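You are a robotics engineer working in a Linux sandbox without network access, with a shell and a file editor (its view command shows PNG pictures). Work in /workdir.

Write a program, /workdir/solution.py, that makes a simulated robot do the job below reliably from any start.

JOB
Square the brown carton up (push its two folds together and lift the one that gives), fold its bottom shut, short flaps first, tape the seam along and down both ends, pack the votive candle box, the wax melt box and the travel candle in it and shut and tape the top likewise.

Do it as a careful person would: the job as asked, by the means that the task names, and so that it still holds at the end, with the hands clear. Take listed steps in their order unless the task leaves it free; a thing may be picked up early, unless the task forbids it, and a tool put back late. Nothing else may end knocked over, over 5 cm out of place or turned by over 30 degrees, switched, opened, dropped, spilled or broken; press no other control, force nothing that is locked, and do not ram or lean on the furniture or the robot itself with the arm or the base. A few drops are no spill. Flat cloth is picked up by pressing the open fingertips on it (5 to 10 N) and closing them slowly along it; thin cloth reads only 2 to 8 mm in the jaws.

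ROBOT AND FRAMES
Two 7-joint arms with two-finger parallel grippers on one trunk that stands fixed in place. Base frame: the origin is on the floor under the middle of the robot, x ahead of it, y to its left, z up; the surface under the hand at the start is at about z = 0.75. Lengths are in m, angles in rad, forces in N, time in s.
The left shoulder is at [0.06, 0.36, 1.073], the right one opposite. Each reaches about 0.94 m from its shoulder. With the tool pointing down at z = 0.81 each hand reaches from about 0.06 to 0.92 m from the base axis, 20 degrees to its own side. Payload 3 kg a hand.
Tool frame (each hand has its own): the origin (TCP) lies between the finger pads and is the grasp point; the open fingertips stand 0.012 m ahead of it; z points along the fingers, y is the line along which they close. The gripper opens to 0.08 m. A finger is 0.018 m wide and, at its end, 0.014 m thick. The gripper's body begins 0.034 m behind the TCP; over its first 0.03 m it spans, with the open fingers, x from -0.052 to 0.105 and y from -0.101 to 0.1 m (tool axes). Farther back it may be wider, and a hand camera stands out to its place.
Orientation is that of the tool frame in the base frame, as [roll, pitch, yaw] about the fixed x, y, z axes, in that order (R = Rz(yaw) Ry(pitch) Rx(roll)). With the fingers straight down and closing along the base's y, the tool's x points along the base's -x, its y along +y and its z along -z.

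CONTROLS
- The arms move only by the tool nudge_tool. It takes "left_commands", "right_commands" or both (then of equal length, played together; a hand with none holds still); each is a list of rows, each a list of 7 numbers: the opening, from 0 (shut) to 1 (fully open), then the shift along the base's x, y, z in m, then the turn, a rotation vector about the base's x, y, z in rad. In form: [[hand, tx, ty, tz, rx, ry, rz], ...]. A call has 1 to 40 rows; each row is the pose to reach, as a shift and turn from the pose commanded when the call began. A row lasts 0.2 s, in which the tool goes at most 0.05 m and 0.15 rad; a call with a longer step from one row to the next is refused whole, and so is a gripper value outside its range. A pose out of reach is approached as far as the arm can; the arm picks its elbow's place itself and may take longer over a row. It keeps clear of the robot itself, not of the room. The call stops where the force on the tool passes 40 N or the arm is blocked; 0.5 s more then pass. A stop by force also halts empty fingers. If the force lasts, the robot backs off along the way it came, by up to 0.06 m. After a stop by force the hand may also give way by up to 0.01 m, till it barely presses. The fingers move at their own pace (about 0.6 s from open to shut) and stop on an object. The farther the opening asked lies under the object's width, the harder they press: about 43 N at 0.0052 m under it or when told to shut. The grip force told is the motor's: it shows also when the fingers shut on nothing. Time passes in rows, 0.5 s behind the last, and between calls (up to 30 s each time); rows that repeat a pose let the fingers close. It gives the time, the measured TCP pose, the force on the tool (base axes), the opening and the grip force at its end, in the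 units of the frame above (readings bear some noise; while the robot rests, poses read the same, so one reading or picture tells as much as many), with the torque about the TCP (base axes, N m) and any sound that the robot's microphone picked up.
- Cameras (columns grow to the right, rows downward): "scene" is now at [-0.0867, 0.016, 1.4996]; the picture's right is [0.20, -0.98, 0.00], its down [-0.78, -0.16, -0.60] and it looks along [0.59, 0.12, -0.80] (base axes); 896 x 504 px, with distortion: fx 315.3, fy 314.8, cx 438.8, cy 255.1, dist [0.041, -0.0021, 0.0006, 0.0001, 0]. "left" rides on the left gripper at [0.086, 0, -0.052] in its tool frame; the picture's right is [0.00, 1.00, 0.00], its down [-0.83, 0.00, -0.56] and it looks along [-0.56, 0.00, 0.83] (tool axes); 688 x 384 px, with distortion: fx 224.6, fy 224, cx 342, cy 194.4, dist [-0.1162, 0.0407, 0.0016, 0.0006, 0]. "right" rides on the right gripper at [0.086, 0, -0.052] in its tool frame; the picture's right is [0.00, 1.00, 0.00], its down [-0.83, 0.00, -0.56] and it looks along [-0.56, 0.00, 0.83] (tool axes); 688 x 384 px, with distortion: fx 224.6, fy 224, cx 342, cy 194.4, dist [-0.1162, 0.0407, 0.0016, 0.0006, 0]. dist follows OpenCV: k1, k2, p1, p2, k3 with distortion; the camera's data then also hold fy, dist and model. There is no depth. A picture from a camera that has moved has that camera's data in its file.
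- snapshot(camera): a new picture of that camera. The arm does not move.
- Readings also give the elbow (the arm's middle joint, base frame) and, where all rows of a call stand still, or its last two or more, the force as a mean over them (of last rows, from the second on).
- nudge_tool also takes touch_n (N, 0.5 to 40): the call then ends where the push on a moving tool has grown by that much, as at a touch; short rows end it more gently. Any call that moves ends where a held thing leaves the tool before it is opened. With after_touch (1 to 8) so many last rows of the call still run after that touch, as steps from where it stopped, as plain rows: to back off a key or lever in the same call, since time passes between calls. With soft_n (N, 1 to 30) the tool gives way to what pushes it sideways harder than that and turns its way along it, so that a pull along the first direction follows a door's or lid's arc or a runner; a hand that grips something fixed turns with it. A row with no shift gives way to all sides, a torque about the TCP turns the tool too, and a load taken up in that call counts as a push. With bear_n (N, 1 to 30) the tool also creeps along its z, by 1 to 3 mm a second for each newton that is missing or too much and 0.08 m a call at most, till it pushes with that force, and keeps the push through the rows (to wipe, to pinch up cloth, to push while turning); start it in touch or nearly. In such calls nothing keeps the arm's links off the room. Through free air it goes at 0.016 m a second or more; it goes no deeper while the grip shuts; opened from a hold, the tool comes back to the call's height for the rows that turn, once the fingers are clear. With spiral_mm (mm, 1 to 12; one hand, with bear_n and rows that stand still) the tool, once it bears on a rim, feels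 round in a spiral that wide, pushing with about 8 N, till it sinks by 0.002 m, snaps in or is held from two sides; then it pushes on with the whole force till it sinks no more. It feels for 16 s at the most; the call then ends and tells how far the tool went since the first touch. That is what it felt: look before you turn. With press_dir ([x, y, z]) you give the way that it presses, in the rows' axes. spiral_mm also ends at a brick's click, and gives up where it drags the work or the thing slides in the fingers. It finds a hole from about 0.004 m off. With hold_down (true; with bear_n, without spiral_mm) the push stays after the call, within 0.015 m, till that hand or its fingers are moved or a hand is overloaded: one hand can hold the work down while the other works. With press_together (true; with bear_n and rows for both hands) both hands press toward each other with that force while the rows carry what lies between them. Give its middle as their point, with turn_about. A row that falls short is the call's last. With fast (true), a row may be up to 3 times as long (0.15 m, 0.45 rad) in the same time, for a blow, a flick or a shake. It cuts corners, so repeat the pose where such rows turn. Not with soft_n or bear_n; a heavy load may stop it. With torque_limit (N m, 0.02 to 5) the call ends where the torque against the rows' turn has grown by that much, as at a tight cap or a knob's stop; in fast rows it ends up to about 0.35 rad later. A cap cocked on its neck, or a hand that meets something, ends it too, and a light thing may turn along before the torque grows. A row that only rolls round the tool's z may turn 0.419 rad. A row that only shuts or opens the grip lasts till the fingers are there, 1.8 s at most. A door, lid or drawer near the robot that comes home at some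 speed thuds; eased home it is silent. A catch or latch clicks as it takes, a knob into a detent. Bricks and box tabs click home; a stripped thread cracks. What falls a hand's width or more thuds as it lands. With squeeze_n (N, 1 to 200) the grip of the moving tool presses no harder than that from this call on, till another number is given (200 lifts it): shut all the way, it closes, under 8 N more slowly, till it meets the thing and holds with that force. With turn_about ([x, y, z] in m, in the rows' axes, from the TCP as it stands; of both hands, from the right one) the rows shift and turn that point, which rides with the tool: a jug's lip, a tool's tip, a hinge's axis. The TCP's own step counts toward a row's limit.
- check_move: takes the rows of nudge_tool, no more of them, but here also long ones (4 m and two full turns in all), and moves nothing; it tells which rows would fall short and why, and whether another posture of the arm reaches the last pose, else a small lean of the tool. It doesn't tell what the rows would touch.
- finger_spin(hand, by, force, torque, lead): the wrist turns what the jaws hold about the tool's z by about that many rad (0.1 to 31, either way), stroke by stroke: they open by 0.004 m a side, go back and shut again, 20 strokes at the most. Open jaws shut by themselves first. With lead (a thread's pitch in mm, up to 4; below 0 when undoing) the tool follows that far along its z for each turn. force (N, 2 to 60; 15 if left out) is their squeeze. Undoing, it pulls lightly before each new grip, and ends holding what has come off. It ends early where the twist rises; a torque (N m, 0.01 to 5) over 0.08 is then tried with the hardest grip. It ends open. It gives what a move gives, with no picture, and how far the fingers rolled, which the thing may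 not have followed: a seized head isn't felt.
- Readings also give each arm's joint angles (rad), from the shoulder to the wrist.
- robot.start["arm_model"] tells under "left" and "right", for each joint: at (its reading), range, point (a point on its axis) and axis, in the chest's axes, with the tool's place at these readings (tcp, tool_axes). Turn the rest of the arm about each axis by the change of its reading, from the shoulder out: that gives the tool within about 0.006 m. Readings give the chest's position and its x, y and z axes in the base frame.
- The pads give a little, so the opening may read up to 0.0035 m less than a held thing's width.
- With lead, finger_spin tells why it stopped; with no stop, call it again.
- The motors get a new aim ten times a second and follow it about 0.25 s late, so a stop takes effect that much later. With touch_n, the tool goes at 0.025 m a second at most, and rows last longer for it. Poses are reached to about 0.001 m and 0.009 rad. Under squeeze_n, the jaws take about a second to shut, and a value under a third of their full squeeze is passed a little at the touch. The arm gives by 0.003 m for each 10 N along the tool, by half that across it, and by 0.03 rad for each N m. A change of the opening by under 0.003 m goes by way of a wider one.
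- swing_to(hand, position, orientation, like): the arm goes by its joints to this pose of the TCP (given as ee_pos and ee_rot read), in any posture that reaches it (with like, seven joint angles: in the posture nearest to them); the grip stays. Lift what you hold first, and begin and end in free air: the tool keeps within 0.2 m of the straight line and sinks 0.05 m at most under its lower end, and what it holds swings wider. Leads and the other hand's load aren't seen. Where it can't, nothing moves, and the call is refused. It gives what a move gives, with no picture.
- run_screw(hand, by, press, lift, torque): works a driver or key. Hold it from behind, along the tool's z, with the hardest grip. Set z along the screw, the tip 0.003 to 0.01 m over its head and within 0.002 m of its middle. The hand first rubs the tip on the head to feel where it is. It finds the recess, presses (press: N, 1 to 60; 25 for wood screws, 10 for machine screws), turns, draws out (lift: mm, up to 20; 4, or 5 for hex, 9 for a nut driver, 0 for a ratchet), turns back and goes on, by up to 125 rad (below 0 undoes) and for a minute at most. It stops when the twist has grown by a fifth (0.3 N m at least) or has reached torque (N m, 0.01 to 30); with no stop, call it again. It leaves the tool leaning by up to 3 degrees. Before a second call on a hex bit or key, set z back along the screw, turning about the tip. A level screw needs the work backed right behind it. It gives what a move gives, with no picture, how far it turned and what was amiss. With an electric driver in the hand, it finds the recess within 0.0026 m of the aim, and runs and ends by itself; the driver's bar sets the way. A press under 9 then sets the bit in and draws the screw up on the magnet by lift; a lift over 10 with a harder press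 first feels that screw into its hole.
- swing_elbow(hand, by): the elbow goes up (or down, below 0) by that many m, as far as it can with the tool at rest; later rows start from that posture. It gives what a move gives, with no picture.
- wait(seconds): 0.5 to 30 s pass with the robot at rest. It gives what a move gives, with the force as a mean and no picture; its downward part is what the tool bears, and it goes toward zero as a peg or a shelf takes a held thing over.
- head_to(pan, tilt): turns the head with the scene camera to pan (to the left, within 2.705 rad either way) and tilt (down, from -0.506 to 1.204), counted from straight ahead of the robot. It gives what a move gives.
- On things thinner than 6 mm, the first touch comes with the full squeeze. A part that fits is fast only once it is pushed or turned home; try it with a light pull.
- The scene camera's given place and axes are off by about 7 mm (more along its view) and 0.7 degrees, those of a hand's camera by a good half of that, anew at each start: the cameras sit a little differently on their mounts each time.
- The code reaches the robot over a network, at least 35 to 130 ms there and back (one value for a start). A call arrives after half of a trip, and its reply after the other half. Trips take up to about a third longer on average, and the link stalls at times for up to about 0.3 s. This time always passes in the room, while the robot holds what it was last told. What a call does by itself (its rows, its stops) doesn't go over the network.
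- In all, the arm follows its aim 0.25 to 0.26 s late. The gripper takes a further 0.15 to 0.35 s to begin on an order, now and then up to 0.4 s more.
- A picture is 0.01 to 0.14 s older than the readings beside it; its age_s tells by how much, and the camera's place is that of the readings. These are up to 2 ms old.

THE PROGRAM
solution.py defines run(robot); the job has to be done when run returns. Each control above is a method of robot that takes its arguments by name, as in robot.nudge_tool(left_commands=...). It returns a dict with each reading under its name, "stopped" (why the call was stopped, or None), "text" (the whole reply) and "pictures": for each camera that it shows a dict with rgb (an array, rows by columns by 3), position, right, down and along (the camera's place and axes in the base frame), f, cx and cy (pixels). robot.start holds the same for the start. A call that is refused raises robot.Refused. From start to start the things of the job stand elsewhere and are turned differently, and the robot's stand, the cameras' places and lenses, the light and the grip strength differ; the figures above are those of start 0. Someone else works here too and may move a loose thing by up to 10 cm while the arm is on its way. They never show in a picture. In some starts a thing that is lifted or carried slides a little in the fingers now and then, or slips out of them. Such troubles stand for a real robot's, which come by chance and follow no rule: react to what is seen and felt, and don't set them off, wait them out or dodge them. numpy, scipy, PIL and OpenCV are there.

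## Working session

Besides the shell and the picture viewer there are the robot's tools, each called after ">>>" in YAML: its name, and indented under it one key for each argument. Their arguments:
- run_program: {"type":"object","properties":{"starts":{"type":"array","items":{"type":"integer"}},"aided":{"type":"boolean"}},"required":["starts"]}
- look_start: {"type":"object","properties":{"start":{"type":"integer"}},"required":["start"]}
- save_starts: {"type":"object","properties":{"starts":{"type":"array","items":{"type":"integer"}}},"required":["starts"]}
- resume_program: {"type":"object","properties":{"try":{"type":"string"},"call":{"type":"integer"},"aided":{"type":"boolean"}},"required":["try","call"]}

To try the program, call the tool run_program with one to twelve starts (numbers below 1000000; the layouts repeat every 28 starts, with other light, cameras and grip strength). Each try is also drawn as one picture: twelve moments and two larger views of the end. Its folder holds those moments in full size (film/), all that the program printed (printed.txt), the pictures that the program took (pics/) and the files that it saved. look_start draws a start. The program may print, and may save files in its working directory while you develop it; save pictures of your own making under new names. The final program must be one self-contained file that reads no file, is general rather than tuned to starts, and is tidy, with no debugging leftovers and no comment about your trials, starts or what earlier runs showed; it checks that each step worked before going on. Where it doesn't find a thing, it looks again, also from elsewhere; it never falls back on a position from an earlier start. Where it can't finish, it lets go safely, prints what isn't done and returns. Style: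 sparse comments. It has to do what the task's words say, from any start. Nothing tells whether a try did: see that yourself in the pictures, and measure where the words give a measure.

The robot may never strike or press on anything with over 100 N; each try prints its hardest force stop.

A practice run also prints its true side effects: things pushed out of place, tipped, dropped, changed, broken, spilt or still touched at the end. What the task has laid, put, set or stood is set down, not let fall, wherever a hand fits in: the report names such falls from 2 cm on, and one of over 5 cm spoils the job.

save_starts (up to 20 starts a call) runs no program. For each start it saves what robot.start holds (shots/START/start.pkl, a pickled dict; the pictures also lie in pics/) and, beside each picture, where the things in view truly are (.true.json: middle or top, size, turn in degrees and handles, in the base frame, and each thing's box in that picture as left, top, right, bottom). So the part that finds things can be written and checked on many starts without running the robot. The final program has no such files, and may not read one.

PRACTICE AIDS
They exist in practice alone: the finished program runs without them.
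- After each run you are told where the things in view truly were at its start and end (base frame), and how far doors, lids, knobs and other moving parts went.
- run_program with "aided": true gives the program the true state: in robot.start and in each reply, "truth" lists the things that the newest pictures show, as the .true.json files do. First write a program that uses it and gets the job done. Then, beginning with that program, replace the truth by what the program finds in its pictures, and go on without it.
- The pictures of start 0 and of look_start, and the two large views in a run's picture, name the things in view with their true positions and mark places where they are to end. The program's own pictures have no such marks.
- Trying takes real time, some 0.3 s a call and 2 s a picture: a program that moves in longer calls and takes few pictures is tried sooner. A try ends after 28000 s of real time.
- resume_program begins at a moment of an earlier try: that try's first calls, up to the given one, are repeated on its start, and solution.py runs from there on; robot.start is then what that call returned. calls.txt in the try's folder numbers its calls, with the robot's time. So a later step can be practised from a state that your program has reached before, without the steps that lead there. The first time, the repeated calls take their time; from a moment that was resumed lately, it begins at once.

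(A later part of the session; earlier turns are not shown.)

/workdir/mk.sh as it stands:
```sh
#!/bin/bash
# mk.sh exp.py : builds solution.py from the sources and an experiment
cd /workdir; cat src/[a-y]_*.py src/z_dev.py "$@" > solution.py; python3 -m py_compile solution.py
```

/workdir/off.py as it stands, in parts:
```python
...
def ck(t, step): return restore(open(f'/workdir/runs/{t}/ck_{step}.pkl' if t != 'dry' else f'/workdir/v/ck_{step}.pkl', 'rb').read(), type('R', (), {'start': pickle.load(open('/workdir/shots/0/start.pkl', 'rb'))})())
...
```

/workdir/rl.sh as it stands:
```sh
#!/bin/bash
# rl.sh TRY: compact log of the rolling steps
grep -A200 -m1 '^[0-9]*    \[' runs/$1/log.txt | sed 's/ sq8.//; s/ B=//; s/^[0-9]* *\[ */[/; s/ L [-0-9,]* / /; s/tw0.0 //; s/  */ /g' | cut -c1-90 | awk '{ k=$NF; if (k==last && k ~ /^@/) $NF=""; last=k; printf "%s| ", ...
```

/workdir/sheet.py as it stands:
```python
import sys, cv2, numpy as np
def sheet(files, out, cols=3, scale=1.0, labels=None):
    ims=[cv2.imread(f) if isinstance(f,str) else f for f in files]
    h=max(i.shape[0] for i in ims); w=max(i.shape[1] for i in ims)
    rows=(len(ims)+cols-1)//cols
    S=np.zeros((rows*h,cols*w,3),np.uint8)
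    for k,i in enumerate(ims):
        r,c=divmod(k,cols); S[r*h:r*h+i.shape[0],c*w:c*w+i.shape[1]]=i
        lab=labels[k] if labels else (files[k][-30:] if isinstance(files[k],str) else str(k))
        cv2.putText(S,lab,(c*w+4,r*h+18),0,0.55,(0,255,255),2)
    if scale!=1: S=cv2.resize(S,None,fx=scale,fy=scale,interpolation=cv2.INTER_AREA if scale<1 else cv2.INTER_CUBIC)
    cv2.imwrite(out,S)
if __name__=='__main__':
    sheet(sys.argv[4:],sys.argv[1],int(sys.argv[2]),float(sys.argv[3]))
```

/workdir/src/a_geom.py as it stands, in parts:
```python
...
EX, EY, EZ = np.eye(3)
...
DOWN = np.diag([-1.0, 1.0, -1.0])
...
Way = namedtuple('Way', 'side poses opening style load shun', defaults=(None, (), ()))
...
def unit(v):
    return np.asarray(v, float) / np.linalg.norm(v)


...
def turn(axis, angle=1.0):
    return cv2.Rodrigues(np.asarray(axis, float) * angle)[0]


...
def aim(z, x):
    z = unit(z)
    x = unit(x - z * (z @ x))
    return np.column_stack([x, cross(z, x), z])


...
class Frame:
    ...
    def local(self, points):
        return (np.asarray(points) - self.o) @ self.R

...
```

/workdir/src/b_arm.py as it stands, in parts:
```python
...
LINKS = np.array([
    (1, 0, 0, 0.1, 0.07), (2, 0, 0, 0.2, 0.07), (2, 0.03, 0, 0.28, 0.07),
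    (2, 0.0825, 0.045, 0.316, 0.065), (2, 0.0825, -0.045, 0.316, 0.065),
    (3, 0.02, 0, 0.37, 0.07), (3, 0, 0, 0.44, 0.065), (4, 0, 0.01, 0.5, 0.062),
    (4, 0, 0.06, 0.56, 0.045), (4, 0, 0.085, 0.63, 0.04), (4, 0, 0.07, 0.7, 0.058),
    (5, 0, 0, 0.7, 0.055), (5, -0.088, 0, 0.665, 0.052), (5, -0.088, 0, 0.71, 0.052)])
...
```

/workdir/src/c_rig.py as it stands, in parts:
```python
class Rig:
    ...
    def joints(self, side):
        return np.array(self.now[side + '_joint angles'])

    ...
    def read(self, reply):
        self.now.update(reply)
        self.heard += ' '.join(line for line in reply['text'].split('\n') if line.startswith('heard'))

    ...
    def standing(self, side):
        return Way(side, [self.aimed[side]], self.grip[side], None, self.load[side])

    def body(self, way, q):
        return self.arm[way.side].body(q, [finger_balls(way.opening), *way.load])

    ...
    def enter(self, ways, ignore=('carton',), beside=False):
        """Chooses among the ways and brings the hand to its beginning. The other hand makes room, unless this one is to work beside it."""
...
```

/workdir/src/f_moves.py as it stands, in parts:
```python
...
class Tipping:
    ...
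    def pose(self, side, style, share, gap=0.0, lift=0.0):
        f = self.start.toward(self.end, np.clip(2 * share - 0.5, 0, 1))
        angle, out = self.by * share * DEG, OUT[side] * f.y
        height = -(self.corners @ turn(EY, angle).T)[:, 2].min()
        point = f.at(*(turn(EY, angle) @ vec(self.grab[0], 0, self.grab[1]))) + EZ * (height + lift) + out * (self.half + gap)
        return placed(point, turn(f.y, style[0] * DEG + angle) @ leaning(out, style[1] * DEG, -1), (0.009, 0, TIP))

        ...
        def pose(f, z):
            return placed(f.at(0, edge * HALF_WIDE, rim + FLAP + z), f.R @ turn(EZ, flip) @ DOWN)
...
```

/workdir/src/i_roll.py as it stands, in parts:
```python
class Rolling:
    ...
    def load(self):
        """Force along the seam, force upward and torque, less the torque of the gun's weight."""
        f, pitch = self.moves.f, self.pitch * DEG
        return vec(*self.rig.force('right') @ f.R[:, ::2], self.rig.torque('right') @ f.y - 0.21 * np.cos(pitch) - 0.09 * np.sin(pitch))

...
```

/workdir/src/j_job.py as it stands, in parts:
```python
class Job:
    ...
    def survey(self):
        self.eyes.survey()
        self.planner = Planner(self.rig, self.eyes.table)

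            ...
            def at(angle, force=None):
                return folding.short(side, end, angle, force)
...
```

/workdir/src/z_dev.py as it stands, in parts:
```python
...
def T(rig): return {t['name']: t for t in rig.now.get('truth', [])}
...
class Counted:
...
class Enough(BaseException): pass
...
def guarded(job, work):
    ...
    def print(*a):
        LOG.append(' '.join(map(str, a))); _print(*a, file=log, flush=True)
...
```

```bash
cd /workdir && grep -E "held \[|gun " runs/067_start9/log.txt; ./rl.sh 067_start9 | tail -n +12 | sed 's/ R [-0-9,]*//g'; P=($(ls runs/067_start9/pics/*.png | tail -2)); python sheet.py v/a.png 2 1.2 ${P[@]}
```

```text
  held [ 3.6 -0.2 -3.4] [1.7 0.2] 71 0.95
287 gun 0.0220 19.8 L -1,0,17 R -1,-1,-4 B= sq87 @2,0,-1.1
  held [ 1.1 -1.2 -3.4] [0.5 0.2] 73 0.85
== 11lay_gun call 263 t 418
[110.2 187. ] p91 N2.8,1.3 w-0.1 r3 | [110.2 189. ] p91 N1.0,0.1 w-0.1 r3 | [107.7 189. ] p91 N1.0,1.3 w-0.1 r3 | 
[105.2 189. ] p91 N0.4,3.4 w-0.1 r4 | [102.7 189. ] p91 N1.9,5.4 w-0.1 r4 | [100.2 189. ] p91 N3.2,5.8 w-0.1 r4 | 
[100.2 191. ] p91 N0.5,1.3 w-0.1 r4 | [97.7 191. ] p91 N-0.1,1.8 w-0.1 r4 | [95.2 191. ] p91 N0.1,2.8 w-0.1 r4 | 
[95.2 189.1] p91 N-0.0,5.3 w-0.1 r4 | [95.2 188. ] p91 N1.0,7.7 w-0.1 r4 | 336 top [0.0952 0.188 ] rips 4 91 38 | 
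[80. 188.] p85 N0.7,6.8 w-0.1 r5 | [80. 187.4] p85 N0.6,8.0 w-0.1 r5 | [60. 187.4] p85 N0.8,7.6 w-0.1 r6 | 
[60. 186.9] p85 N1.0,8.5 w-0.1 r6 | [40. 186.9] p83 N0.8,8.6 w-0.1 r7 | [40. 186.8] p83 N0.8,8.2 w-0.1 r7 | 
[20. 186.8] p79 N1.2,10.2 w-0.1 r8 | [20. 187.2] p79 N1.2,8.8 w-0.1 r8 | [0. 187.2] p76 N0.6,8.6 w-0.1 r9 @2,1,1.4| 
[0. 187.1] p76 N0.3,9.1 w-0.1 r9 | [-20. 187.1] p72 N1.3,8.5 w-0.1 r10 | [-20. 186.9] p72 N1.3,8.1 w-0.1 r10 | 
[-35. 186.9] p67 N1.1,8.1 w-0.1 r11 | [-35. 186.7] p67 N0.9,9.3 w-0.1 r11 | [-50. 186.7] p57 N0.9,6.3 w0.1 r12 | 
[-50. 185.8] p57 N1.1,7.8 w0.1 r12 | [-65. 185.8] p48 N0.2,5.1 w0.5 r13 | [-65. 184.7] p48 N-0.2,6.3 w0.5 r13 | 
[-80. 184.7] p38 N0.8,2.8 w0.2 r14 | [-80. 182.8] p38 N0.7,5.1 w0.2 r14 | [-95. 182.8] p38 N1.6,4.2 w0.4 r14 | 
[-95. 181.4] p38 N-0.0,7.0 w0.4 r14 | [-97. 181.4] p38 N1.4,5.7 w0.5 r15 | [-99. 181.4] p38 N1.7,5.3 w0.5 r15 | 
[-101. 181.4] p38 N0.5,5.8 w0.5 r15 | [-103. 181.4] p38 N1.2,4.9 w0.5 r15 | [-105. 181.4] p38 N1.2,4.3 w0.5 r15 | 
[-107. 181.4] p38 N1.5,4.1 w0.5 r15 | [-109. 181.4] p38 N1.5,5.0 w0.5 r15 | [-111. 181.4] p38 N1.7,4.6 w0.5 r15 | 
[-113. 181.4] p38 N-0.7,4.8 w0.5 r15 | [-115. 181.4] p38 N-0.3,3.7 w0.5 r15 | [-117. 181.4] p38 N0.6,-1.2 w-0.1 r15 | 
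[-117. 178.9] p38 N0.9,-1.2 w-0.1 r15 | [-117. 176.4] p38 N-1.8,-0.0 w-0.1 r15 | [-117. 173.9] p38 N-1.5,-1.1 w-0.1 r15 | 
[-117. 171.4] p38 N-2.2,0.9 w0.4 r16 | [-117. 168.9] p38 N-4.0,4.7 w0.0 r16 | [-119. 168.9] p38 N-2.2,3.3 w0.0 r16 | 
[-121. 168.9] p38 N0.8,0.6 w0.0 r16 | [-121. 166.4] p38 N0.9,-1.5 w0.0 r16 | [-121. 163.9] p38 N0.3,-0.6 w0.0 r16 @3,1,1.4| 
[-121. 161.4] p38 N0.4,-0.9 w0.0 r16 | [-118. 161.4] p38 N-2.1,-0.7 w0.2 r16 | [-118. 161.4] p38 tw-1.0 N-2.3,-0.6 w0.4 r16 | 
[-118. 161.4] p38 tw-2.0 N-2.5,-0.7 w0.8 r16 | [-118. 161.4] p38 tw-4.0 N-3.3,-0.1 w1.3 r16 @3,1,1.7| [-118. 161.4] p38 tw-6.0 N-3.3,-0.5 w2.4 r16 | 
[-118. 161.4] p38 tw-8.0 N-4.5,0.6 w2.9 r16 | [-118. 161.4] p38 tw-10.0 N-4.4,0.6 w3.3 r16 | [-118. 161.4] p38 tw-12.0 N-3.7,-0.7 w4.3 r16 @4,1,2.0| 
[-118. 161.4] p38 tw-14.0 N-3.9,-0.8 w4.8 r16 @4,0,2.0| [-118. 161.4] p38 tw-16.0 N-5.1,0.8 w6.1 r16 | [-118. 152.5] p38 tw-16.0 N-5.0,1.2 w6.1 r17 @4,1,2.0| 
[-118. 152.5] p38 tw-18.0 N-4.9,-0.1 w6.4 r17 @4,0,2.2| [-118. 143.6] p38 tw-18.0 N-5.7,1.4 w6.4 r17 @5,1,2.2| [-118. 134.7] p38 tw-18.0 N-4.4,0.3 w6.4 r18 | 
[-118. 125.8] p38 tw-18.0 N-5.7,0.7 w6.4 r18 | [-118. 116.9] p38 tw-18.0 N-4.9,0.8 w6.4 r18 @5,1,2.5| 410 near wall [-0.118 0.1169] rips 18 | 
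[-118. 116.9] p47 tw-18.0 N-2.7,-0.6 w6.5 r18 |  TEXT 413 ['heard: snap']| [-119.1 116.9] p50 tw-18.0 N-1.6,-1.6 w6.5 r18 @5,1,2.5| 
[-139.1 116.9] p50 N0.1,-0.6 w2.6 r18 | [-139.1 216.9] p50 N0.8,-1.4 w1.7 r18 | 416 cut 50 | 
== 11lay_gun call 263 t 418| 438 SEE tape (0.4451, -0.2321, 5.4) err -1,0,0.4 [tape n218 a0.98 f0.96]| == 12review call 274 t 438| 
443 SEE inverted (0.4828, 0.1030, 2.6) err 0,0,0.1 v 3 90 91 90 89 [inve n276 a0.88 f0.57;| == 13end call 284 t 456| 
```

View /workdir/v/a.png

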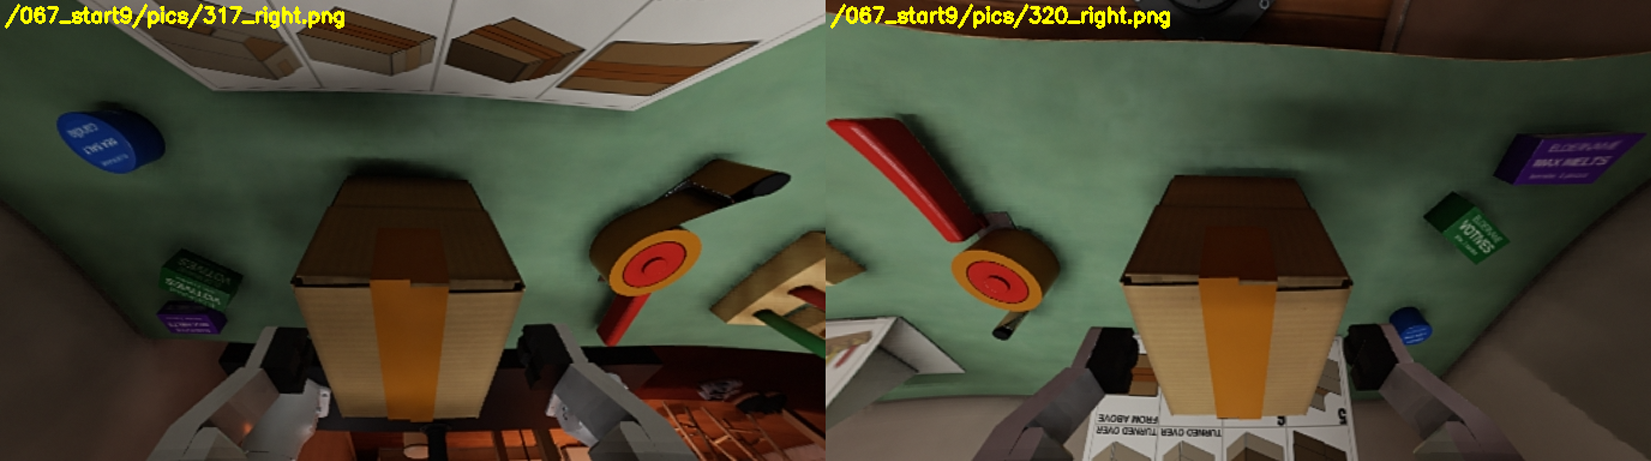

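```bash
cd /workdir && for r in 053_start39 053_start32; do echo "#### $r"; grep -n -B9 -A8 -m1 -E "leant|blocked" runs/$r/log.txt | cut -c1-220; done; cat src/b_arm.py
```

```text
#### 053_start39
6-14 SEE flat (0.4164, 0.2312, 12.6) err -0,-1,-0.1 v [] sq2
7-table (0.2382, 0.7488, 1.0) leaflets [(0.7229, 0.3101, 0.0), (0.6404, -0.5214, -2.0)] clutter [(0.31, -0.76, 0.41, -0.39), (0.44, -0.76, 0.58, -0.41), (0.36, -0.38, 0.55, -0.29), (0.71, 0.1, 0.94, 0.38)]
8-mounts [-1  4 12  4  4  7] [ 0 -2  8  0 -5 -4] [  0  -3   4 -10  -1   3]
9-== 1plan call 5 t 14
10-site (0.4650, 0.1300, 3.0) turning (0.4650, 0.1300, 3.0)
11-== 2square call 5 t 14
12-flat (0.4164, 0.2312, 12.6) to (0.4753, 0.2207, 16.0)
13-46 SEE flat (0.4164, 0.2311, 12.5) err -0,-1,-0.2 v [flat n597 a0.90 f0.90] sq2
14-  vacant 0.000
15:  TEXT 61 ['the left forearm leant on something, up to 45 N']
16-  STOP 60.6 stopped in row 1 (left hand): the arm was blocked (forearm on something outside); the commanded pose is now th [('left', array([0.0002, 0.0006, 0.0857])), ('right', array([-0.0011,  0.0005,  0.0862]))]
17-Trouble in square: stopped in row 1 (left hand): the arm was blocked (forearm on something outside); the commanded pose is now the measured one
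18-  RETRY 61 square:1715 lay_flat:1699 drag:1707 go:357 
19-  TEXT 64 ['the left forearm leant on something, up to 21 N']
20-  STOP 64.0 stopped in row 6 (left hand): the arm was blocked (forearm on something outside); the commanded pose is now th [('left', array([ 0.0007,  0.0009, -0.1058])), ('right', array([-0.0011, -0.0004, -0.1032]))]
21-  TEXT 65 ['the left forearm leant on something, up to 19 N']
22-  STOP 65.0 stopped in row 3 (left hand): the arm was blocked (forearm on something outside); the commanded pose is now th [('left', array([-0.0002, -0.0005, -0.0878]))]
23-  TEXT 67 ['the left forearm leant on something, up to 14 N']
#### 053_start32
17-park wax melt box (0.4983, 0.3705, 57.7) (0.5030, 0.4250, 57.7)
18-62 SEE wax  (0.4998, 0.3710, 56.8) err -0,-0,-0.2 [wax  n108 a0.94 f0.94]
19-67 SEE wax  (0.5514, 0.3912, 54.3) err -1,0,-0.7 [wax  n15 a0.62 f0.15; wax  n82 a0.85 f0.85 m0.86]
20-69 SEE wax  (0.5519, 0.3910, 54.8) err -0,0,-0.2 [wax  n109 a0.96 f0.96]
21-74 picked wax melt box 0.0496 left [0 0 0] L 0,0,0 R 0,0,0 sq2 @-1,1,0.1
22-82 SEE wax  (0.5024, 0.4253, 57.5) err 0,0,-0.5 [wax  n104 a0.91 f0.91]
23-89 SEE flat (0.6546, 0.2154, 98.1) err -2,-1,0.0 v [flat n557 a0.91 f0.91] sq2
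24-  vacant 0.000
25-111 dragged L -1,2,4 R 1,0,3 sq2 @-15,-33,38.6
26:  TEXT 117 ['the left forearm leant on something, up to 53 N']
27-  STOP 116.6 stopped in row 14 (left hand): the arm was blocked; the commanded pose is now the measured one [('left', array([ 0.0078, -0.0148, -0.0139]))]
28-Trouble in square: stopped in row 14 (left hand): the arm was blocked; the commanded pose is now the measured one
29-  RETRY 117 square:1715 lay_flat:1699 drag:1712 see_carton:1533 look_at:1413 enter:450 arrives:448 glide:483 go:357 
30-== 3review call 66 t 121
31-126 SEE flat (0.6390, 0.1802, 46.8) err -1,-1,0.1 v [flat n559 a0.96 f0.90] sq2
32-== 4square call 71 t 126
33-flat (0.6390, 0.1802, 46.8) to (0.6118, 0.1465, 0.0)
34-134 SEE flat (0.6387, 0.1813, 46.8) err -1,-0,0.1 v [flat n558 a0.94 f0.89] sq2


def lattice(xs, ys, zs, radius):
    return [(x, y, z, radius) for x in xs for y in ys for z in zs]


# Balls (x, y, z, radius) that cover the hand, in the tool frame.
HAND = np.array(
    lattice([0], np.linspace(-0.082, 0.082, 7), [-0.056, -0.088], 0.023)
    + lattice([-0.036], [0], [-0.055, -0.07], 0.02)
    + lattice([0.092], [0], [-0.062], 0.026)
    + lattice([0.06], [0], [-0.09], 0.018)
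    + lattice([0], [0], [-0.135, -0.18], 0.05))
GUN_BALLS = np.array(
    [(-0.065 + 0.028 * np.cos(a), 0.027 + 0.028 * np.sin(a), 0, 0.029) for a in np.arange(8) * np.pi / 4]
    + lattice([0.107, 0.065], [0], [0], 0.018) + lattice([-0.165, -0.138], [-0.025], [-0.014, 0.014], 0.016))
# Balls that cover the links: link, x, y (inward), z from the shoulder with all joints at zero, radius.
LINKS = np.array([
    (1, 0, 0, 0.1, 0.07), (2, 0, 0, 0.2, 0.07), (2, 0.03, 0, 0.28, 0.07),
    (2, 0.0825, 0.045, 0.316, 0.065), (2, 0.0825, -0.045, 0.316, 0.065),
    (3, 0.02, 0, 0.37, 0.07), (3, 0, 0, 0.44, 0.065), (4, 0, 0.01, 0.5, 0.062),
    (4, 0, 0.06, 0.56, 0.045), (4, 0, 0.085, 0.63, 0.04), (4, 0, 0.07, 0.7, 0.058),
    (5, 0, 0, 0.7, 0.055), (5, -0.088, 0, 0.665, 0.052), (5, -0.088, 0, 0.71, 0.052)])


def finger_balls(opening):
    half = opening * 0.04
    return np.array(lattice([-0.002, 0.002], both(half + 0.007), [0.005, -0.004], 0.007) + lattice([0], both(half + 0.012), [-0.021], 0.012))


def hand_balls(poses, *extra):
    """The balls of a hand along a path, in the room."""
    balls = np.vstack([HAND, *extra])
    return np.vstack([np.column_stack([p + balls[:, :3] @ R.T, balls[:, 3]]) for p, R in dense(poses)])


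def hand_cloud(poses):
    balls = hand_balls(poses)
    return Cloud(balls[:, :3], balls[:, 3])


def clearance(balls, blocks):
    return min([1.0] + [(block.distance(balls[:, :3]) - balls[:, 3]).min() for block in blocks])


class Arm:
    def __init__(self, side, model, chest):
        self.side, self.limits = side, np.array(model['range'], float)
        self.points = np.array(model['point'], float) + chest
        self.axes = np.array([unit(a) for a in model['axis']])
        self.cross = np.array([np.cross(np.eye(3), a) for a in self.axes])
        self.tcp = np.array(model['tcp'], float) + chest
        self.tool = Rotation.from_matrix(np.array(model['tool_axes']).T).as_matrix()
        self.zero = np.array(model['at'], float)
        R, t = self.links(np.zeros((1, 7)))
        link = LINKS[:, 0].astype(int)
        upright = vec(*self.points[0, :2], chest[2]) + LINKS[:, 1:4] * [1, -OUT[side], 1]
        self.link, self.balls = link, np.einsum('bji,bj->bi', R[0, link], upright - t[0, link])

    def links(self, q):
        d = (q - self.zero)[:, :, None, None]
        r = np.eye(3) + np.sin(d) * self.cross + (1 - np.cos(d)) * (self.cross @ self.cross)
        shift = self.points - np.einsum('njab,jb->nja', r, self.points)
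        R, t = r.copy(), shift.copy()
        for j in range(1, 7):
            R[:, j] = R[:, j - 1] @ r[:, j]
            t[:, j] = t[:, j - 1] + np.einsum('nab,nb->na', R[:, j - 1], shift[:, j])
        return R, t

    def forward(self, q):
        R, t = self.links(q)
        p = R[:, 6] @ self.tcp + t[:, 6]
        axes = np.einsum('njab,jb->nja', R, self.axes)
        points = np.einsum('njab,jb->nja', R, self.points) + t
        J = np.concatenate([cross(axes, p[:, None] - points), axes], 2).transpose(0, 2, 1)
        return p, R[:, 6] @ self.tool, J

    def approach(self, q, pose, damping=1e-5, most=0.4):
        p, R, J = self.forward(q)
        error = np.concatenate([pose[0] - p, rotvec(pose[1] @ R.transpose(0, 2, 1))], 1)
        JJ = J @ J.transpose(0, 2, 1) + damping * np.eye(6)
        dq = np.einsum('nij,ni->nj', J, np.linalg.solve(JJ, error[..., None])[..., 0])
        return q + dq * np.minimum(1, most / (np.abs(dq).max(1, keepdims=True) + 1e-9)), np.abs(error).max(1)

    def postures(self, pose, near):
        """Postures with the elbow up that reach a pose."""
        rng = np.random.default_rng(0)
        low, high = vec(-1.6, -0.9, -1.6, 1.0, -2.4, 0.0, -3.3), vec(1.6, 1.2, 1.6, 2.9, 2.4, 2.6, 1.8)
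        q = np.vstack([near + rng.normal(0, 0.35, (40, 7)), rng.uniform(low, high, (120, 7))])
        for k in range(30):
            q, error = self.approach(q, pose, 1e-3 if k < 24 else 1e-6)
            q = np.clip(q, *self.limits.T)
        q = q[(error < 1e-3) & (np.abs(q[:, [0, 2]]) < 2.2).all(1)]
        return q[np.unique(np.round(q / 0.25), axis=0, return_index=True)[1]] if len(q) else q

    def follow(self, q, poses):
        """The joints' least motion along the poses, and how far it falls short of them."""
        track, short = [], np.zeros(len(q))
        for pose in poses:
            q = self.approach(self.approach(q, pose)[0], pose)[0]
            q, error = self.approach(q, pose)
            short = np.maximum(short, error)
            track.append(q)
        return np.stack(track, 1), short

    def body(self, q, extra=()):
        """Balls of links, hand and load for joint angles of any leading shape."""
        R, t = self.links(q.reshape(-1, 7))
        hand = np.vstack([HAND, *extra])
        at = np.concatenate([np.einsum('nbij,bj->nbi', R[:, self.link], self.balls) + t[:, self.link],
                             np.einsum('nij,bj->nbi', R[:, 6], hand[:, :3] @ self.tool.T + self.tcp) + t[:, 6, None]], 1)
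        return at.reshape(*q.shape[:-1], -1, 3), np.concatenate([LINKS[:, 4], hand[:, 3]])

    def ease(self, track):
        """How far a track keeps from the joints' limits and from singular postures."""
        limit = np.minimum(track - self.limits[:, 0], self.limits[:, 1] - track).min((1, 2))
        J = self.forward(track.reshape(-1, 7))[2] * vec(3, 3, 3, 1, 1, 1)[:, None]
        agility = np.linalg.svd(J, compute_uv=False)[:, -1].reshape(track.shape[:2]).min(1)
        return limit, agility
```

```bash
cd /workdir && cat off.py pp.py; head -6 runs/053_start39/log.txt; head -12 runs/053_start32/log.txt | cut -c1-250; python pp.py 053_start39 55 70; python pp.py 053_start32 110 125
```

```text
import pickle, glob, json, sys, time
src = ''.join(open(f).read() for f in sorted(glob.glob('/workdir/src/[a-y]_*.py'))) + open('/workdir/src/z_dev.py').read()
exec(src)
class Fake:
    def __init__(s, n):
        s.start = pickle.load(open(f'/workdir/shots/{n}/start.pkl', 'rb'))
def fake(n): return Rig(Fake(n))
def ck(t, step): return restore(open(f'/workdir/runs/{t}/ck_{step}.pkl' if t != 'dry' else f'/workdir/v/ck_{step}.pkl', 'rb').read(), type('R', (), {'start': pickle.load(open('/workdir/shots/0/start.pkl', 'rb'))})())
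def closest(rig, ql, qr, n=4):
    (a, ra), (b, rb) = rig.body(rig.standing('left'), ql), rig.body(rig.standing('right'), qr)
    D = np.linalg.norm(a[:, None] - b, axis=-1) - ra[:, None] - rb
    name = lambda i: f'link{i}' if i < len(LINKS) else f'hand{i - len(LINKS)}'
    return [(name(i), name(j), round(D[i, j], 3)) for i, j in zip(*np.unravel_index(np.argsort(D.ravel())[:n], D.shape))]
# pp.py TRY T0 T1 [camera]: pictures taken between two robot times
import sys,glob,json,re
t,a,b=sys.argv[1],float(sys.argv[2]),float(sys.argv[3]); cam=sys.argv[4:] 
snaps=[float(l.split()[1]) for l in open(f'runs/{t}/calls.txt') if 'snapshot' in l]
files=sorted((f for f in glob.glob(f'runs/{t}/pics/*.png') if not f.split('/')[-1].startswith('000_')),key=lambda f:int(f.split('/')[-1].split('_')[0]))
snaps=snaps[len(snaps)-len(files):]
print(*[f for f,s in zip(files,snaps) if a<=s<=b and (not cam or any(c in f.split('/')[-1] for c in cam))])
== 0survey call 0 t 0
14 SEE tape (0.4612, -0.1029, 1.1) err -2,-0,0.1 [wax  n37 a0.79 f0.79 m0.87; trav n39 a0.75 f0.75 m0.85; all n1847 a0.91 f0.90]
14 SEE voti (0.5262, 0.5199, 152.4) err -1,1,0.4 []
14 SEE wax  (0.4019, 0.5097, 95.0) err -1,1,0.0 []
14 SEE trav (0.5478, 0.6186, -13.4) err -0,2,0.0 []
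14 SEE flat (0.4164, 0.2312, 12.6) err -0,-1,-0.1 v [] sq2
== 0survey call 0 t 0
14 SEE tape (0.6325, -0.1144, -2.7) err -1,-1,0.3 [wax  n27 a0.33 f0.31 m0.80; trav n22 a0.41 f0.41 m0.85; all n1506 a0.79 f0.77]
14 SEE voti (0.6083, 0.3883, 157.8) err -2,-1,0.8 []
14 SEE wax  (0.4983, 0.3705, 57.7) err -2,-0,0.7 []
14 SEE trav (0.8285, 0.4206, 3.1) err -4,-1,-0.0 []
14 SEE flat (0.6573, 0.2154, 97.7) err 1,-1,-0.4 v [] sq2
table (0.4530, 0.6450, 0.0) leaflets [(0.8856, 0.0884, 8.0), (0.8490, -0.6320, 0.0)] clutter [(0.52, -0.86, 0.79, -0.5), (0.56, -0.48, 0.75, -0.38)]
mounts [  0  -1   6 -11  -2   6] [ 0 -1  5  0  4  5] [-2  0 -2 -8  3  3]
== 1plan call 5 t 14
site (0.5850, 0.0850, 3.0) turning (0.5850, 0.0850, 3.0)
== 2square call 5 t 14
flat (0.6573, 0.2154, 97.7) to (0.6118, 0.1465, 0.0)
runs/053_start39/pics/018_scene.png runs/053_start39/pics/019_left.png runs/053_start39/pics/020_right.png runs/053_start39/pics/022_scene.png runs/053_start39/pics/023_left.png runs/053_start39/pics/024_right.png
runs/053_start32/pics/071_scene.png runs/053_start32/pics/072_left.png runs/053_start32/pics/073_right.png
```

```bash
cd /workdir && python sheet.py v/a.png 2 0.95 runs/053_start39/pics/{018_scene,022_scene}.png runs/053_start32/pics/071_scene.png runs/053_start39/film/$(ls runs/053_start39/film | sed -n 2p); ls runs/053_start39/ runs/053_start39/film | head -40; cat > v/t.py <<'E'
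exec(open('off.py').read())
for t, c in (('053_start39', '3review'), ('053_start32', '3review')):
    job = ck(t, c); rig = job.rig
    q = rig.joints('left'); at, r = rig.body(rig.standing('left'), q)
    print(t, q, rig.now['left_elbow'], rig.pose('left')[0], rig.now['text'][-200:])
    L = job.eyes.table.local(at[:len(LINKS)])
    print(np.column_stack([L, r[:len(LINKS)]]).round(3))
E
python v/t.py
```

```text
runs/053_start39/:
calls.txt
ck_0survey.pkl
ck_10square.pkl
ck_11review.pkl
ck_12plan.pkl
ck_13square.pkl
ck_14end.pkl
ck_1plan.pkl
ck_2square.pkl
ck_3review.pkl
ck_4square.pkl
ck_5review.pkl
ck_6plan.pkl
ck_7square.pkl
ck_8review.pkl
ck_9plan.pkl
film
film.png
log.txt
pics
printed.txt
solution.py

runs/053_start39/film:
00_0s.png
01_45s.png
02_58s.png
03_72s.png
04_94s.png
05_104s.png
06_118s.png
07_156s.png
08_169s.png
09_210s.png
10_254s.png
11_270s.png
053_start39 [ 0.986 -1.005 -1.098  2.826 -0.956  1.164  0.682] [-0.0164, 0.6076, 1.274] [0.3861 0.3679 0.9622]  left forearm leant on something, up to 14 N
chest position: [-0.0, -0.0003, 1.073]
chest axes: [[1.0, 0.0, 0.0], [0.0, 1.0, 0.0003], [0.0, -0.0003, 1.0]]
head pan, tilt: [0.705, 0.86]
stops so far: 3
[[-0.23  -0.314  0.377  0.07 ]
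 [-0.276 -0.243  0.43   0.07 ]
 [-0.286 -0.178  0.485  0.07 ]
 [-0.261 -0.167  0.558  0.065]
 [-0.25  -0.109  0.49   0.065]
 [-0.174 -0.14   0.536  0.07 ]
 [-0.111 -0.172  0.52   0.065]
 [-0.075 -0.215  0.496  0.062]
 [-0.065 -0.289  0.473  0.045]
 [-0.031 -0.35   0.445  0.04 ]
 [ 0.028 -0.379  0.418  0.058]
 [ 0.073 -0.326  0.418  0.055]
 [ 0.14  -0.382  0.454  0.052]
 [ 0.14  -0.383  0.409  0.052]]
053_start32 [-1.147  0.503  1.381  1.775 -0.349  1.283 -1.428] [0.2019, 0.4759, 1.3423] [0.6577 0.3216 1.106 ] allow a turn about the tool's z of: [1.396, -4.712]
chest position: [-0.0001, 0.0, 1.073]
chest axes: [[1.0, 0.0, 0.0], [0.0, 1.0, 0.0], [0.0, 0.0, 1.0]]
head pan, tilt: [0.246, 0.787]
stops so far: 1
[[-0.373 -0.241  0.411  0.07 ]
 [-0.353 -0.197  0.498  0.07 ]
 [-0.309 -0.17   0.566  0.07 ]
 [-0.259 -0.206  0.614  0.065]
 [-0.243 -0.128  0.571  0.065]
 [-0.178 -0.162  0.63   0.07 ]
 [-0.107 -0.178  0.628  0.065]
 [-0.056 -0.207  0.614  0.062]
 [-0.017 -0.274  0.606  0.045]
 [ 0.039 -0.321  0.591  0.04 ]
 [ 0.107 -0.331  0.57   0.058]
 [ 0.128 -0.265  0.559  0.055]
 [ 0.213 -0.287  0.595  0.052]
 [ 0.211 -0.294  0.551  0.052]]
```

View /workdir/v/a.png

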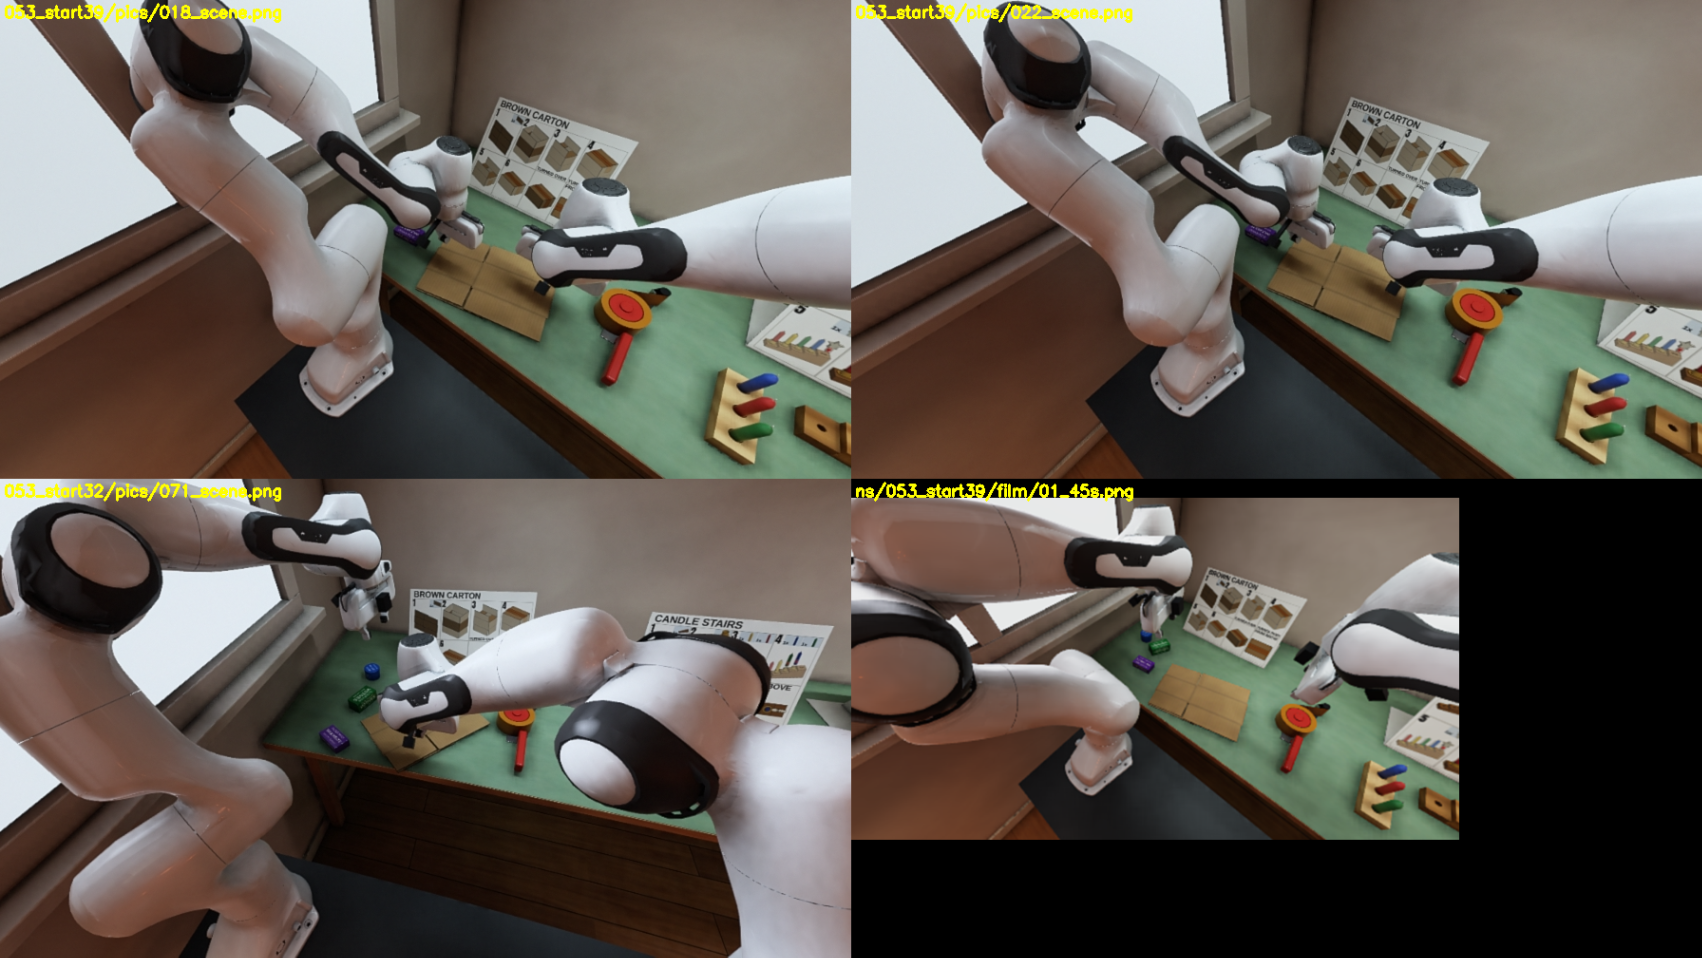

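```bash
cd /workdir && cat crop.py | head -20; python - <<'E'
import json,glob,numpy as np
for n in range(28):
    try: j=json.load(open(f'shots/{n}/pics/000_scene.json'))
    except Exception as e: print(n,e); continue
    a=np.array(j['along']); print(n, round(np.degrees(np.arctan2(a[1],a[0]))), round(np.degrees(np.arcsin(a[2]))), end=' | ')
E
ls shots/0/pics
```

```text
import cv2, sys, numpy as np
# crop.py x0 y0 x1 y1 scale cols files...
x0,y0,x1,y1=map(int,sys.argv[1:5]); s=float(sys.argv[5]); cols=int(sys.argv[6])
ims=[cv2.resize(cv2.imread(f)[y0:y1,x0:x1],None,fx=s,fy=s,interpolation=cv2.INTER_CUBIC) for f in sys.argv[7:]]
while len(ims)%cols: ims.append(ims[0]*0)
im=np.vstack([np.hstack(ims[i:i+cols]) for i in range(0,len(ims),cols)])
cv2.imwrite('/workdir/v/a.png',(255*(im/255.)**0.7).astype(np.uint8))
0 12 -53 | 1 16 -49 | 2 14 -47 | 3 -17 -42 | 4 23 -44 | 5 34 -53 | 6 24 -48 | 7 17 -49 | 8 22 -43 | 9 22 -49 | 10 34 -51 | 11 32 -49 | 12 23 -47 | 13 -11 -44 | 14 24 -47 | 15 22 -48 | 16 24 -49 | 17 21 -53 | 18 52 -46 | 19 28 -44 | 20 28 -47 | 21 27 -46 | 22 -15 -42 | 23 36 -49 | 24 21 -45 | 25 22 -48 | 26 27 -47 | 27 22 -51 | 000_left.json
000_left.png
000_left.true.json
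000_right.json
000_right.png
000_right.true.json
000_scene.json
000_scene.png
000_scene.true.json
```

```bash
cd /workdir && cat > exp/w.py <<'E'
def go(job):
    job.survey(); rig, T = job.rig, job.eyes.table
    rig.enter([Way('left', [(T.at(x, -0.25, z), DOWN)], 1.0) for x in (0.3, 0.2) for z in (0.2, 0.25)], ())
    rig.robot.head_to(pan=1.3, tilt=0.25); rig.robot.snapshot(camera='scene')
    for x, y in ((0.0, -0.5), (-0.1, -0.62)):
        P = T.at(x, y, 0.45); d = unit(T.at(-0.2, 0, 0.5) - P)
        try:
            rig.enter([Way('right', [(P, aim(turn(EZ, a) @ unit(d - EZ * 0.5), -EZ * s))], 1.0) for a in (0, -0.4, -0.8) for s in (1, -1)], ())
            rig.robot.snapshot(camera='right')
        except Failed as e: print(e)
    rig.robot.snapshot(camera='scene')
def run(robot):
    job = Job(Counted(robot)); guarded(job, lambda: go(job))
E
./mk.sh exp/w.py
```

```text
(no output)
```

>>> run_program:
  starts: [11,4]
  aided: true

```text
start 11: the program ran to its end; ended at 33 s after 13 calls; force stops 0; side effects: none; picture: runs/068_start11/film.png
truly, at the start (base frame, m): brown carton middle [0.401, 0.3, 0.752], turned -77.0 degrees; votive candle box middle [0.527, 0.519, 0.77], turned 152.0 degrees; brown carton inside top [0.36, 0.29, 0.823], turned -77.0 degrees; wax melt box middle [0.403, 0.509, 0.764], turned 95.0 degrees; travel candle middle [0.548, 0.617, 0.77], turned 161.0 degrees; brown carton left top flap middle [0.473, 0.347, 0.758], turned to 0.0 degrees (shut 90.0, open 0.0); brown carton back top flap middle [0.514, 0.182, 0.761], turned to 0.0 degrees (shut 90.0, open 0.0); brown carton left wall middle [0.395, 0.329, 0.758], turned to 2.0 degrees (shut 90.0, open 0.0); brown carton front top flap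 middle [0.483, 0.318, 0.752], turned to 0.0 degrees (shut 90.0, open 0.0); brown carton back wall middle [0.432, 0.163, 0.761], turned to 178.0 degrees (shut 90.0, open 0.0); brown carton left bottom flap middle [0.317, 0.311, 0.758], turned to 0.0 degrees (shut 90.0, open 0.0); red tape gun middle [0.49, -0.085, 0.779], turned 1.0 degrees; brown carton front bottom flap middle [0.32, 0.281, 0.752], turned to 0.0 degrees (shut 90.0, open 0.0); brown carton back bottom flap middle [0.35, 0.145, 0.761], turned to 0.0 degrees (shut 90.0, open 0.0); carton leaflet middle [0.817, 0.31, 0.883], turned -90.0 degrees
truly, at the end (base frame, m): votive candle box middle [0.527, 0.519, 0.77], turned 152.0 degrees; brown carton inside top [0.36, 0.29, 0.823], turned -77.0 degrees; wax melt box middle [0.403, 0.509, 0.764], turned 95.0 degrees; travel candle middle [0.548, 0.617, 0.77], turned 161.0 degrees; brown carton left top flap middle [0.473, 0.347, 0.758], turned to 0.0 degrees (shut 90.0, open 0.0); brown carton front top flap middle [0.483, 0.318, 0.752], turned to 0.0 degrees (shut 90.0, open 0.0); brown carton left wall middle [0.395, 0.329, 0.758], turned to 2.0 degrees (shut 90.0, open 0.0); carton leaflet middle [0.817, 0.31, 0.883], turned -90.0 degrees; brown carton left bottom flap middle [0.317, 0.311, 0.758], turned to 0.0 degrees (shut 90.0, open 0.0); brown carton back top flap middle [0.514, 0.182, 0.761], turned to 0.0 degrees (shut 90.0, open 0.0); brown carton front bottom flap middle [0.32, 0.281, 0.752], turned to 0.0 degrees (shut 90.0, open 0.0); brown carton back wall middle [0.432, 0.163, 0.761], turned to 178.0 degrees (shut 90.0, open 0.0)
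truly, parts that move: brown carton left top flap turns from 90 (shut) to 0 (open) degrees: 0 at the start, 0 to 0 on the way, 0 at the end; brown carton back top flap turns from 90 (shut) to 0 (open) degrees: 0 at the start, 0 to 0 on the way, 0 at the end; brown carton left wall turns from 90 (shut) to 0 (open) degrees: 2 at the start, 2 to 2 on the way, 2 at the end; brown carton front top flap turns from 90 (shut) to 0 (open) degrees: 0 at the start, 0 to 0 on the way, 0 at the end; brown carton back wall turns from 90 (shut) to 0 (open) degrees: 178 at the start, 178 to 178 on the way, 178 at the end; brown carton left bottom flap turns from 90 (shut) to 0 (open) degrees: 0 at the start, 0 to 0 on the way, 0 at the end; brown carton front bottom flap turns from 90 (shut) to 0 (open) degrees: 0 at the start, 0 to 0 on the way, 0 at the end; brown carton back bottom flap turns from 90 (shut) to 0 (open) degrees: 0 at the start, 0 to 0 on the way, 0 at the end
UNDONE squaring the carton up, shutting and taping the bottom, packing the votive candle box, packing the wax melt box, packing the travel candle, shutting and taping the top

start 4: the program ran to its end; ended at 34 s after 13 calls; force stops 0; side effects: none; picture: runs/068_start4/film.png
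truly, at the start (base frame, m): brown carton middle [0.587, 0.207, 0.752], turned 8.0 degrees; votive candle box middle [0.61, 0.389, 0.77], turned 157.0 degrees; brown carton inside top [0.593, 0.165, 0.823], turned 8.0 degrees; wax melt box middle [0.5, 0.371, 0.764], turned -123.0 degrees; travel candle middle [0.832, 0.422, 0.77], turned -133.0 degrees; brown carton left bottom flap middle [0.568, 0.123, 0.758], turned to 0.0 degrees (shut 90.0, open 0.0); brown carton left top flap middle [0.546, 0.282, 0.758], turned to 0.0 degrees (shut 90.0, open 0.0); brown carton front bottom flap middle [0.599, 0.123, 0.752], turned to 0.0 degrees (shut 90.0, open 0.0); brown carton left wall middle [0.557, 0.202, 0.758], turned to 2.0 degrees (shut 90.0, open 0.0); brown carton front top flap middle [0.575, 0.29, 0.752], turned to 0.0 degrees (shut 90.0, open 0.0); red tape gun middle [0.662, -0.098, 0.779], turned -3.0 degrees
truly, at the end (base frame, m): votive candle box middle [0.61, 0.389, 0.77], turned 157.0 degrees; brown carton inside top [0.593, 0.165, 0.823], turned 8.0 degrees; wax melt box middle [0.5, 0.371, 0.764], turned -123.0 degrees; travel candle middle [0.832, 0.422, 0.77], turned -133.0 degrees; brown carton back top flap middle [0.714, 0.309, 0.761], turned to 0.0 degrees (shut 90.0, open 0.0); brown carton back wall middle [0.726, 0.226, 0.761], turned to 178.0 degrees (shut 90.0, open 0.0); brown carton front top flap middle [0.575, 0.29, 0.752], turned to 0.0 degrees (shut 90.0, open 0.0); brown carton left top flap middle [0.546, 0.282, 0.758], turned to 0.0 degrees (shut 90.0, open 0.0); brown carton back bottom flap middle [0.737, 0.143, 0.761], turned to 0.0 degrees (shut 90.0, open 0.0); brown carton left wall middle [0.557, 0.202, 0.758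], turned to 2.0 degrees (shut 90.0, open 0.0); brown carton front bottom flap middle [0.599, 0.123, 0.752], turned to 0.0 degrees (shut 90.0, open 0.0); carton leaflet middle [0.978, 0.101, 0.883], turned -81.0 degrees; brown carton left bottom flap middle [0.568, 0.123, 0.758], turned to 0.0 degrees (shut 90.0, open 0.0)
truly, parts that move: brown carton left bottom flap turns from 90 (shut) to 0 (open) degrees: 0 at the start, 0 to 0 on the way, 0 at the end; brown carton left top flap turns from 90 (shut) to 0 (open) degrees: 0 at the start, 0 to 0 on the way, 0 at the end; brown carton front bottom flap turns from 90 (shut) to 0 (open) degrees: 0 at the start, 0 to 0 on the way, 0 at the end; brown carton left wall turns from 90 (shut) to 0 (open) degrees: 2 at the start, 2 to 2 on the way, 2 at the end; brown carton front top flap turns from 90 (shut) to 0 (open) degrees: 0 at the start, 0 to 0 on the way, 0 at the end; brown carton back bottom flap turns from 90 (shut) to 0 (open) degrees: 0 at the start, 0 to 0 on the way, 0 at the end; brown carton back wall turns from 90 (shut) to 0 (open) degrees: 178 at the start, 178 to 178 on the way, 178 at the end; brown carton back top flap turns from 90 (shut) to 0 (open) degrees: 0 at the start, 0 to 0 on the way, 0 at the end
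UNDONE squaring the carton up, shutting and taping the bottom, packing the votive candle box, packing the wax melt box, packing the travel candle, shutting and taping the top
```

```bash
cd /workdir && ls runs/068_start11/pics/*.png | tail -4; grep table runs/068_*/log.txt | cut -c1-80; python sheet.py v/a.png 2 1.0 $(ls runs/068_start11/pics/*.png | tail -4 | head -2) $(ls runs/068_start4/pics/*.png | tail -4 | head -2)
```

```text
runs/068_start11/pics/010_scene.png
runs/068_start11/pics/012_right.png
runs/068_start11/pics/014_right.png
runs/068_start11/pics/015_scene.png
runs/068_start11/log.txt:table (0.2852, 0.7640, -1.0) leaflets [(0.7244, 0.3093,
runs/068_start4/log.txt:table (0.4600, 0.6384, -0.5) leaflets [(0.8848, 0.0877, 
```

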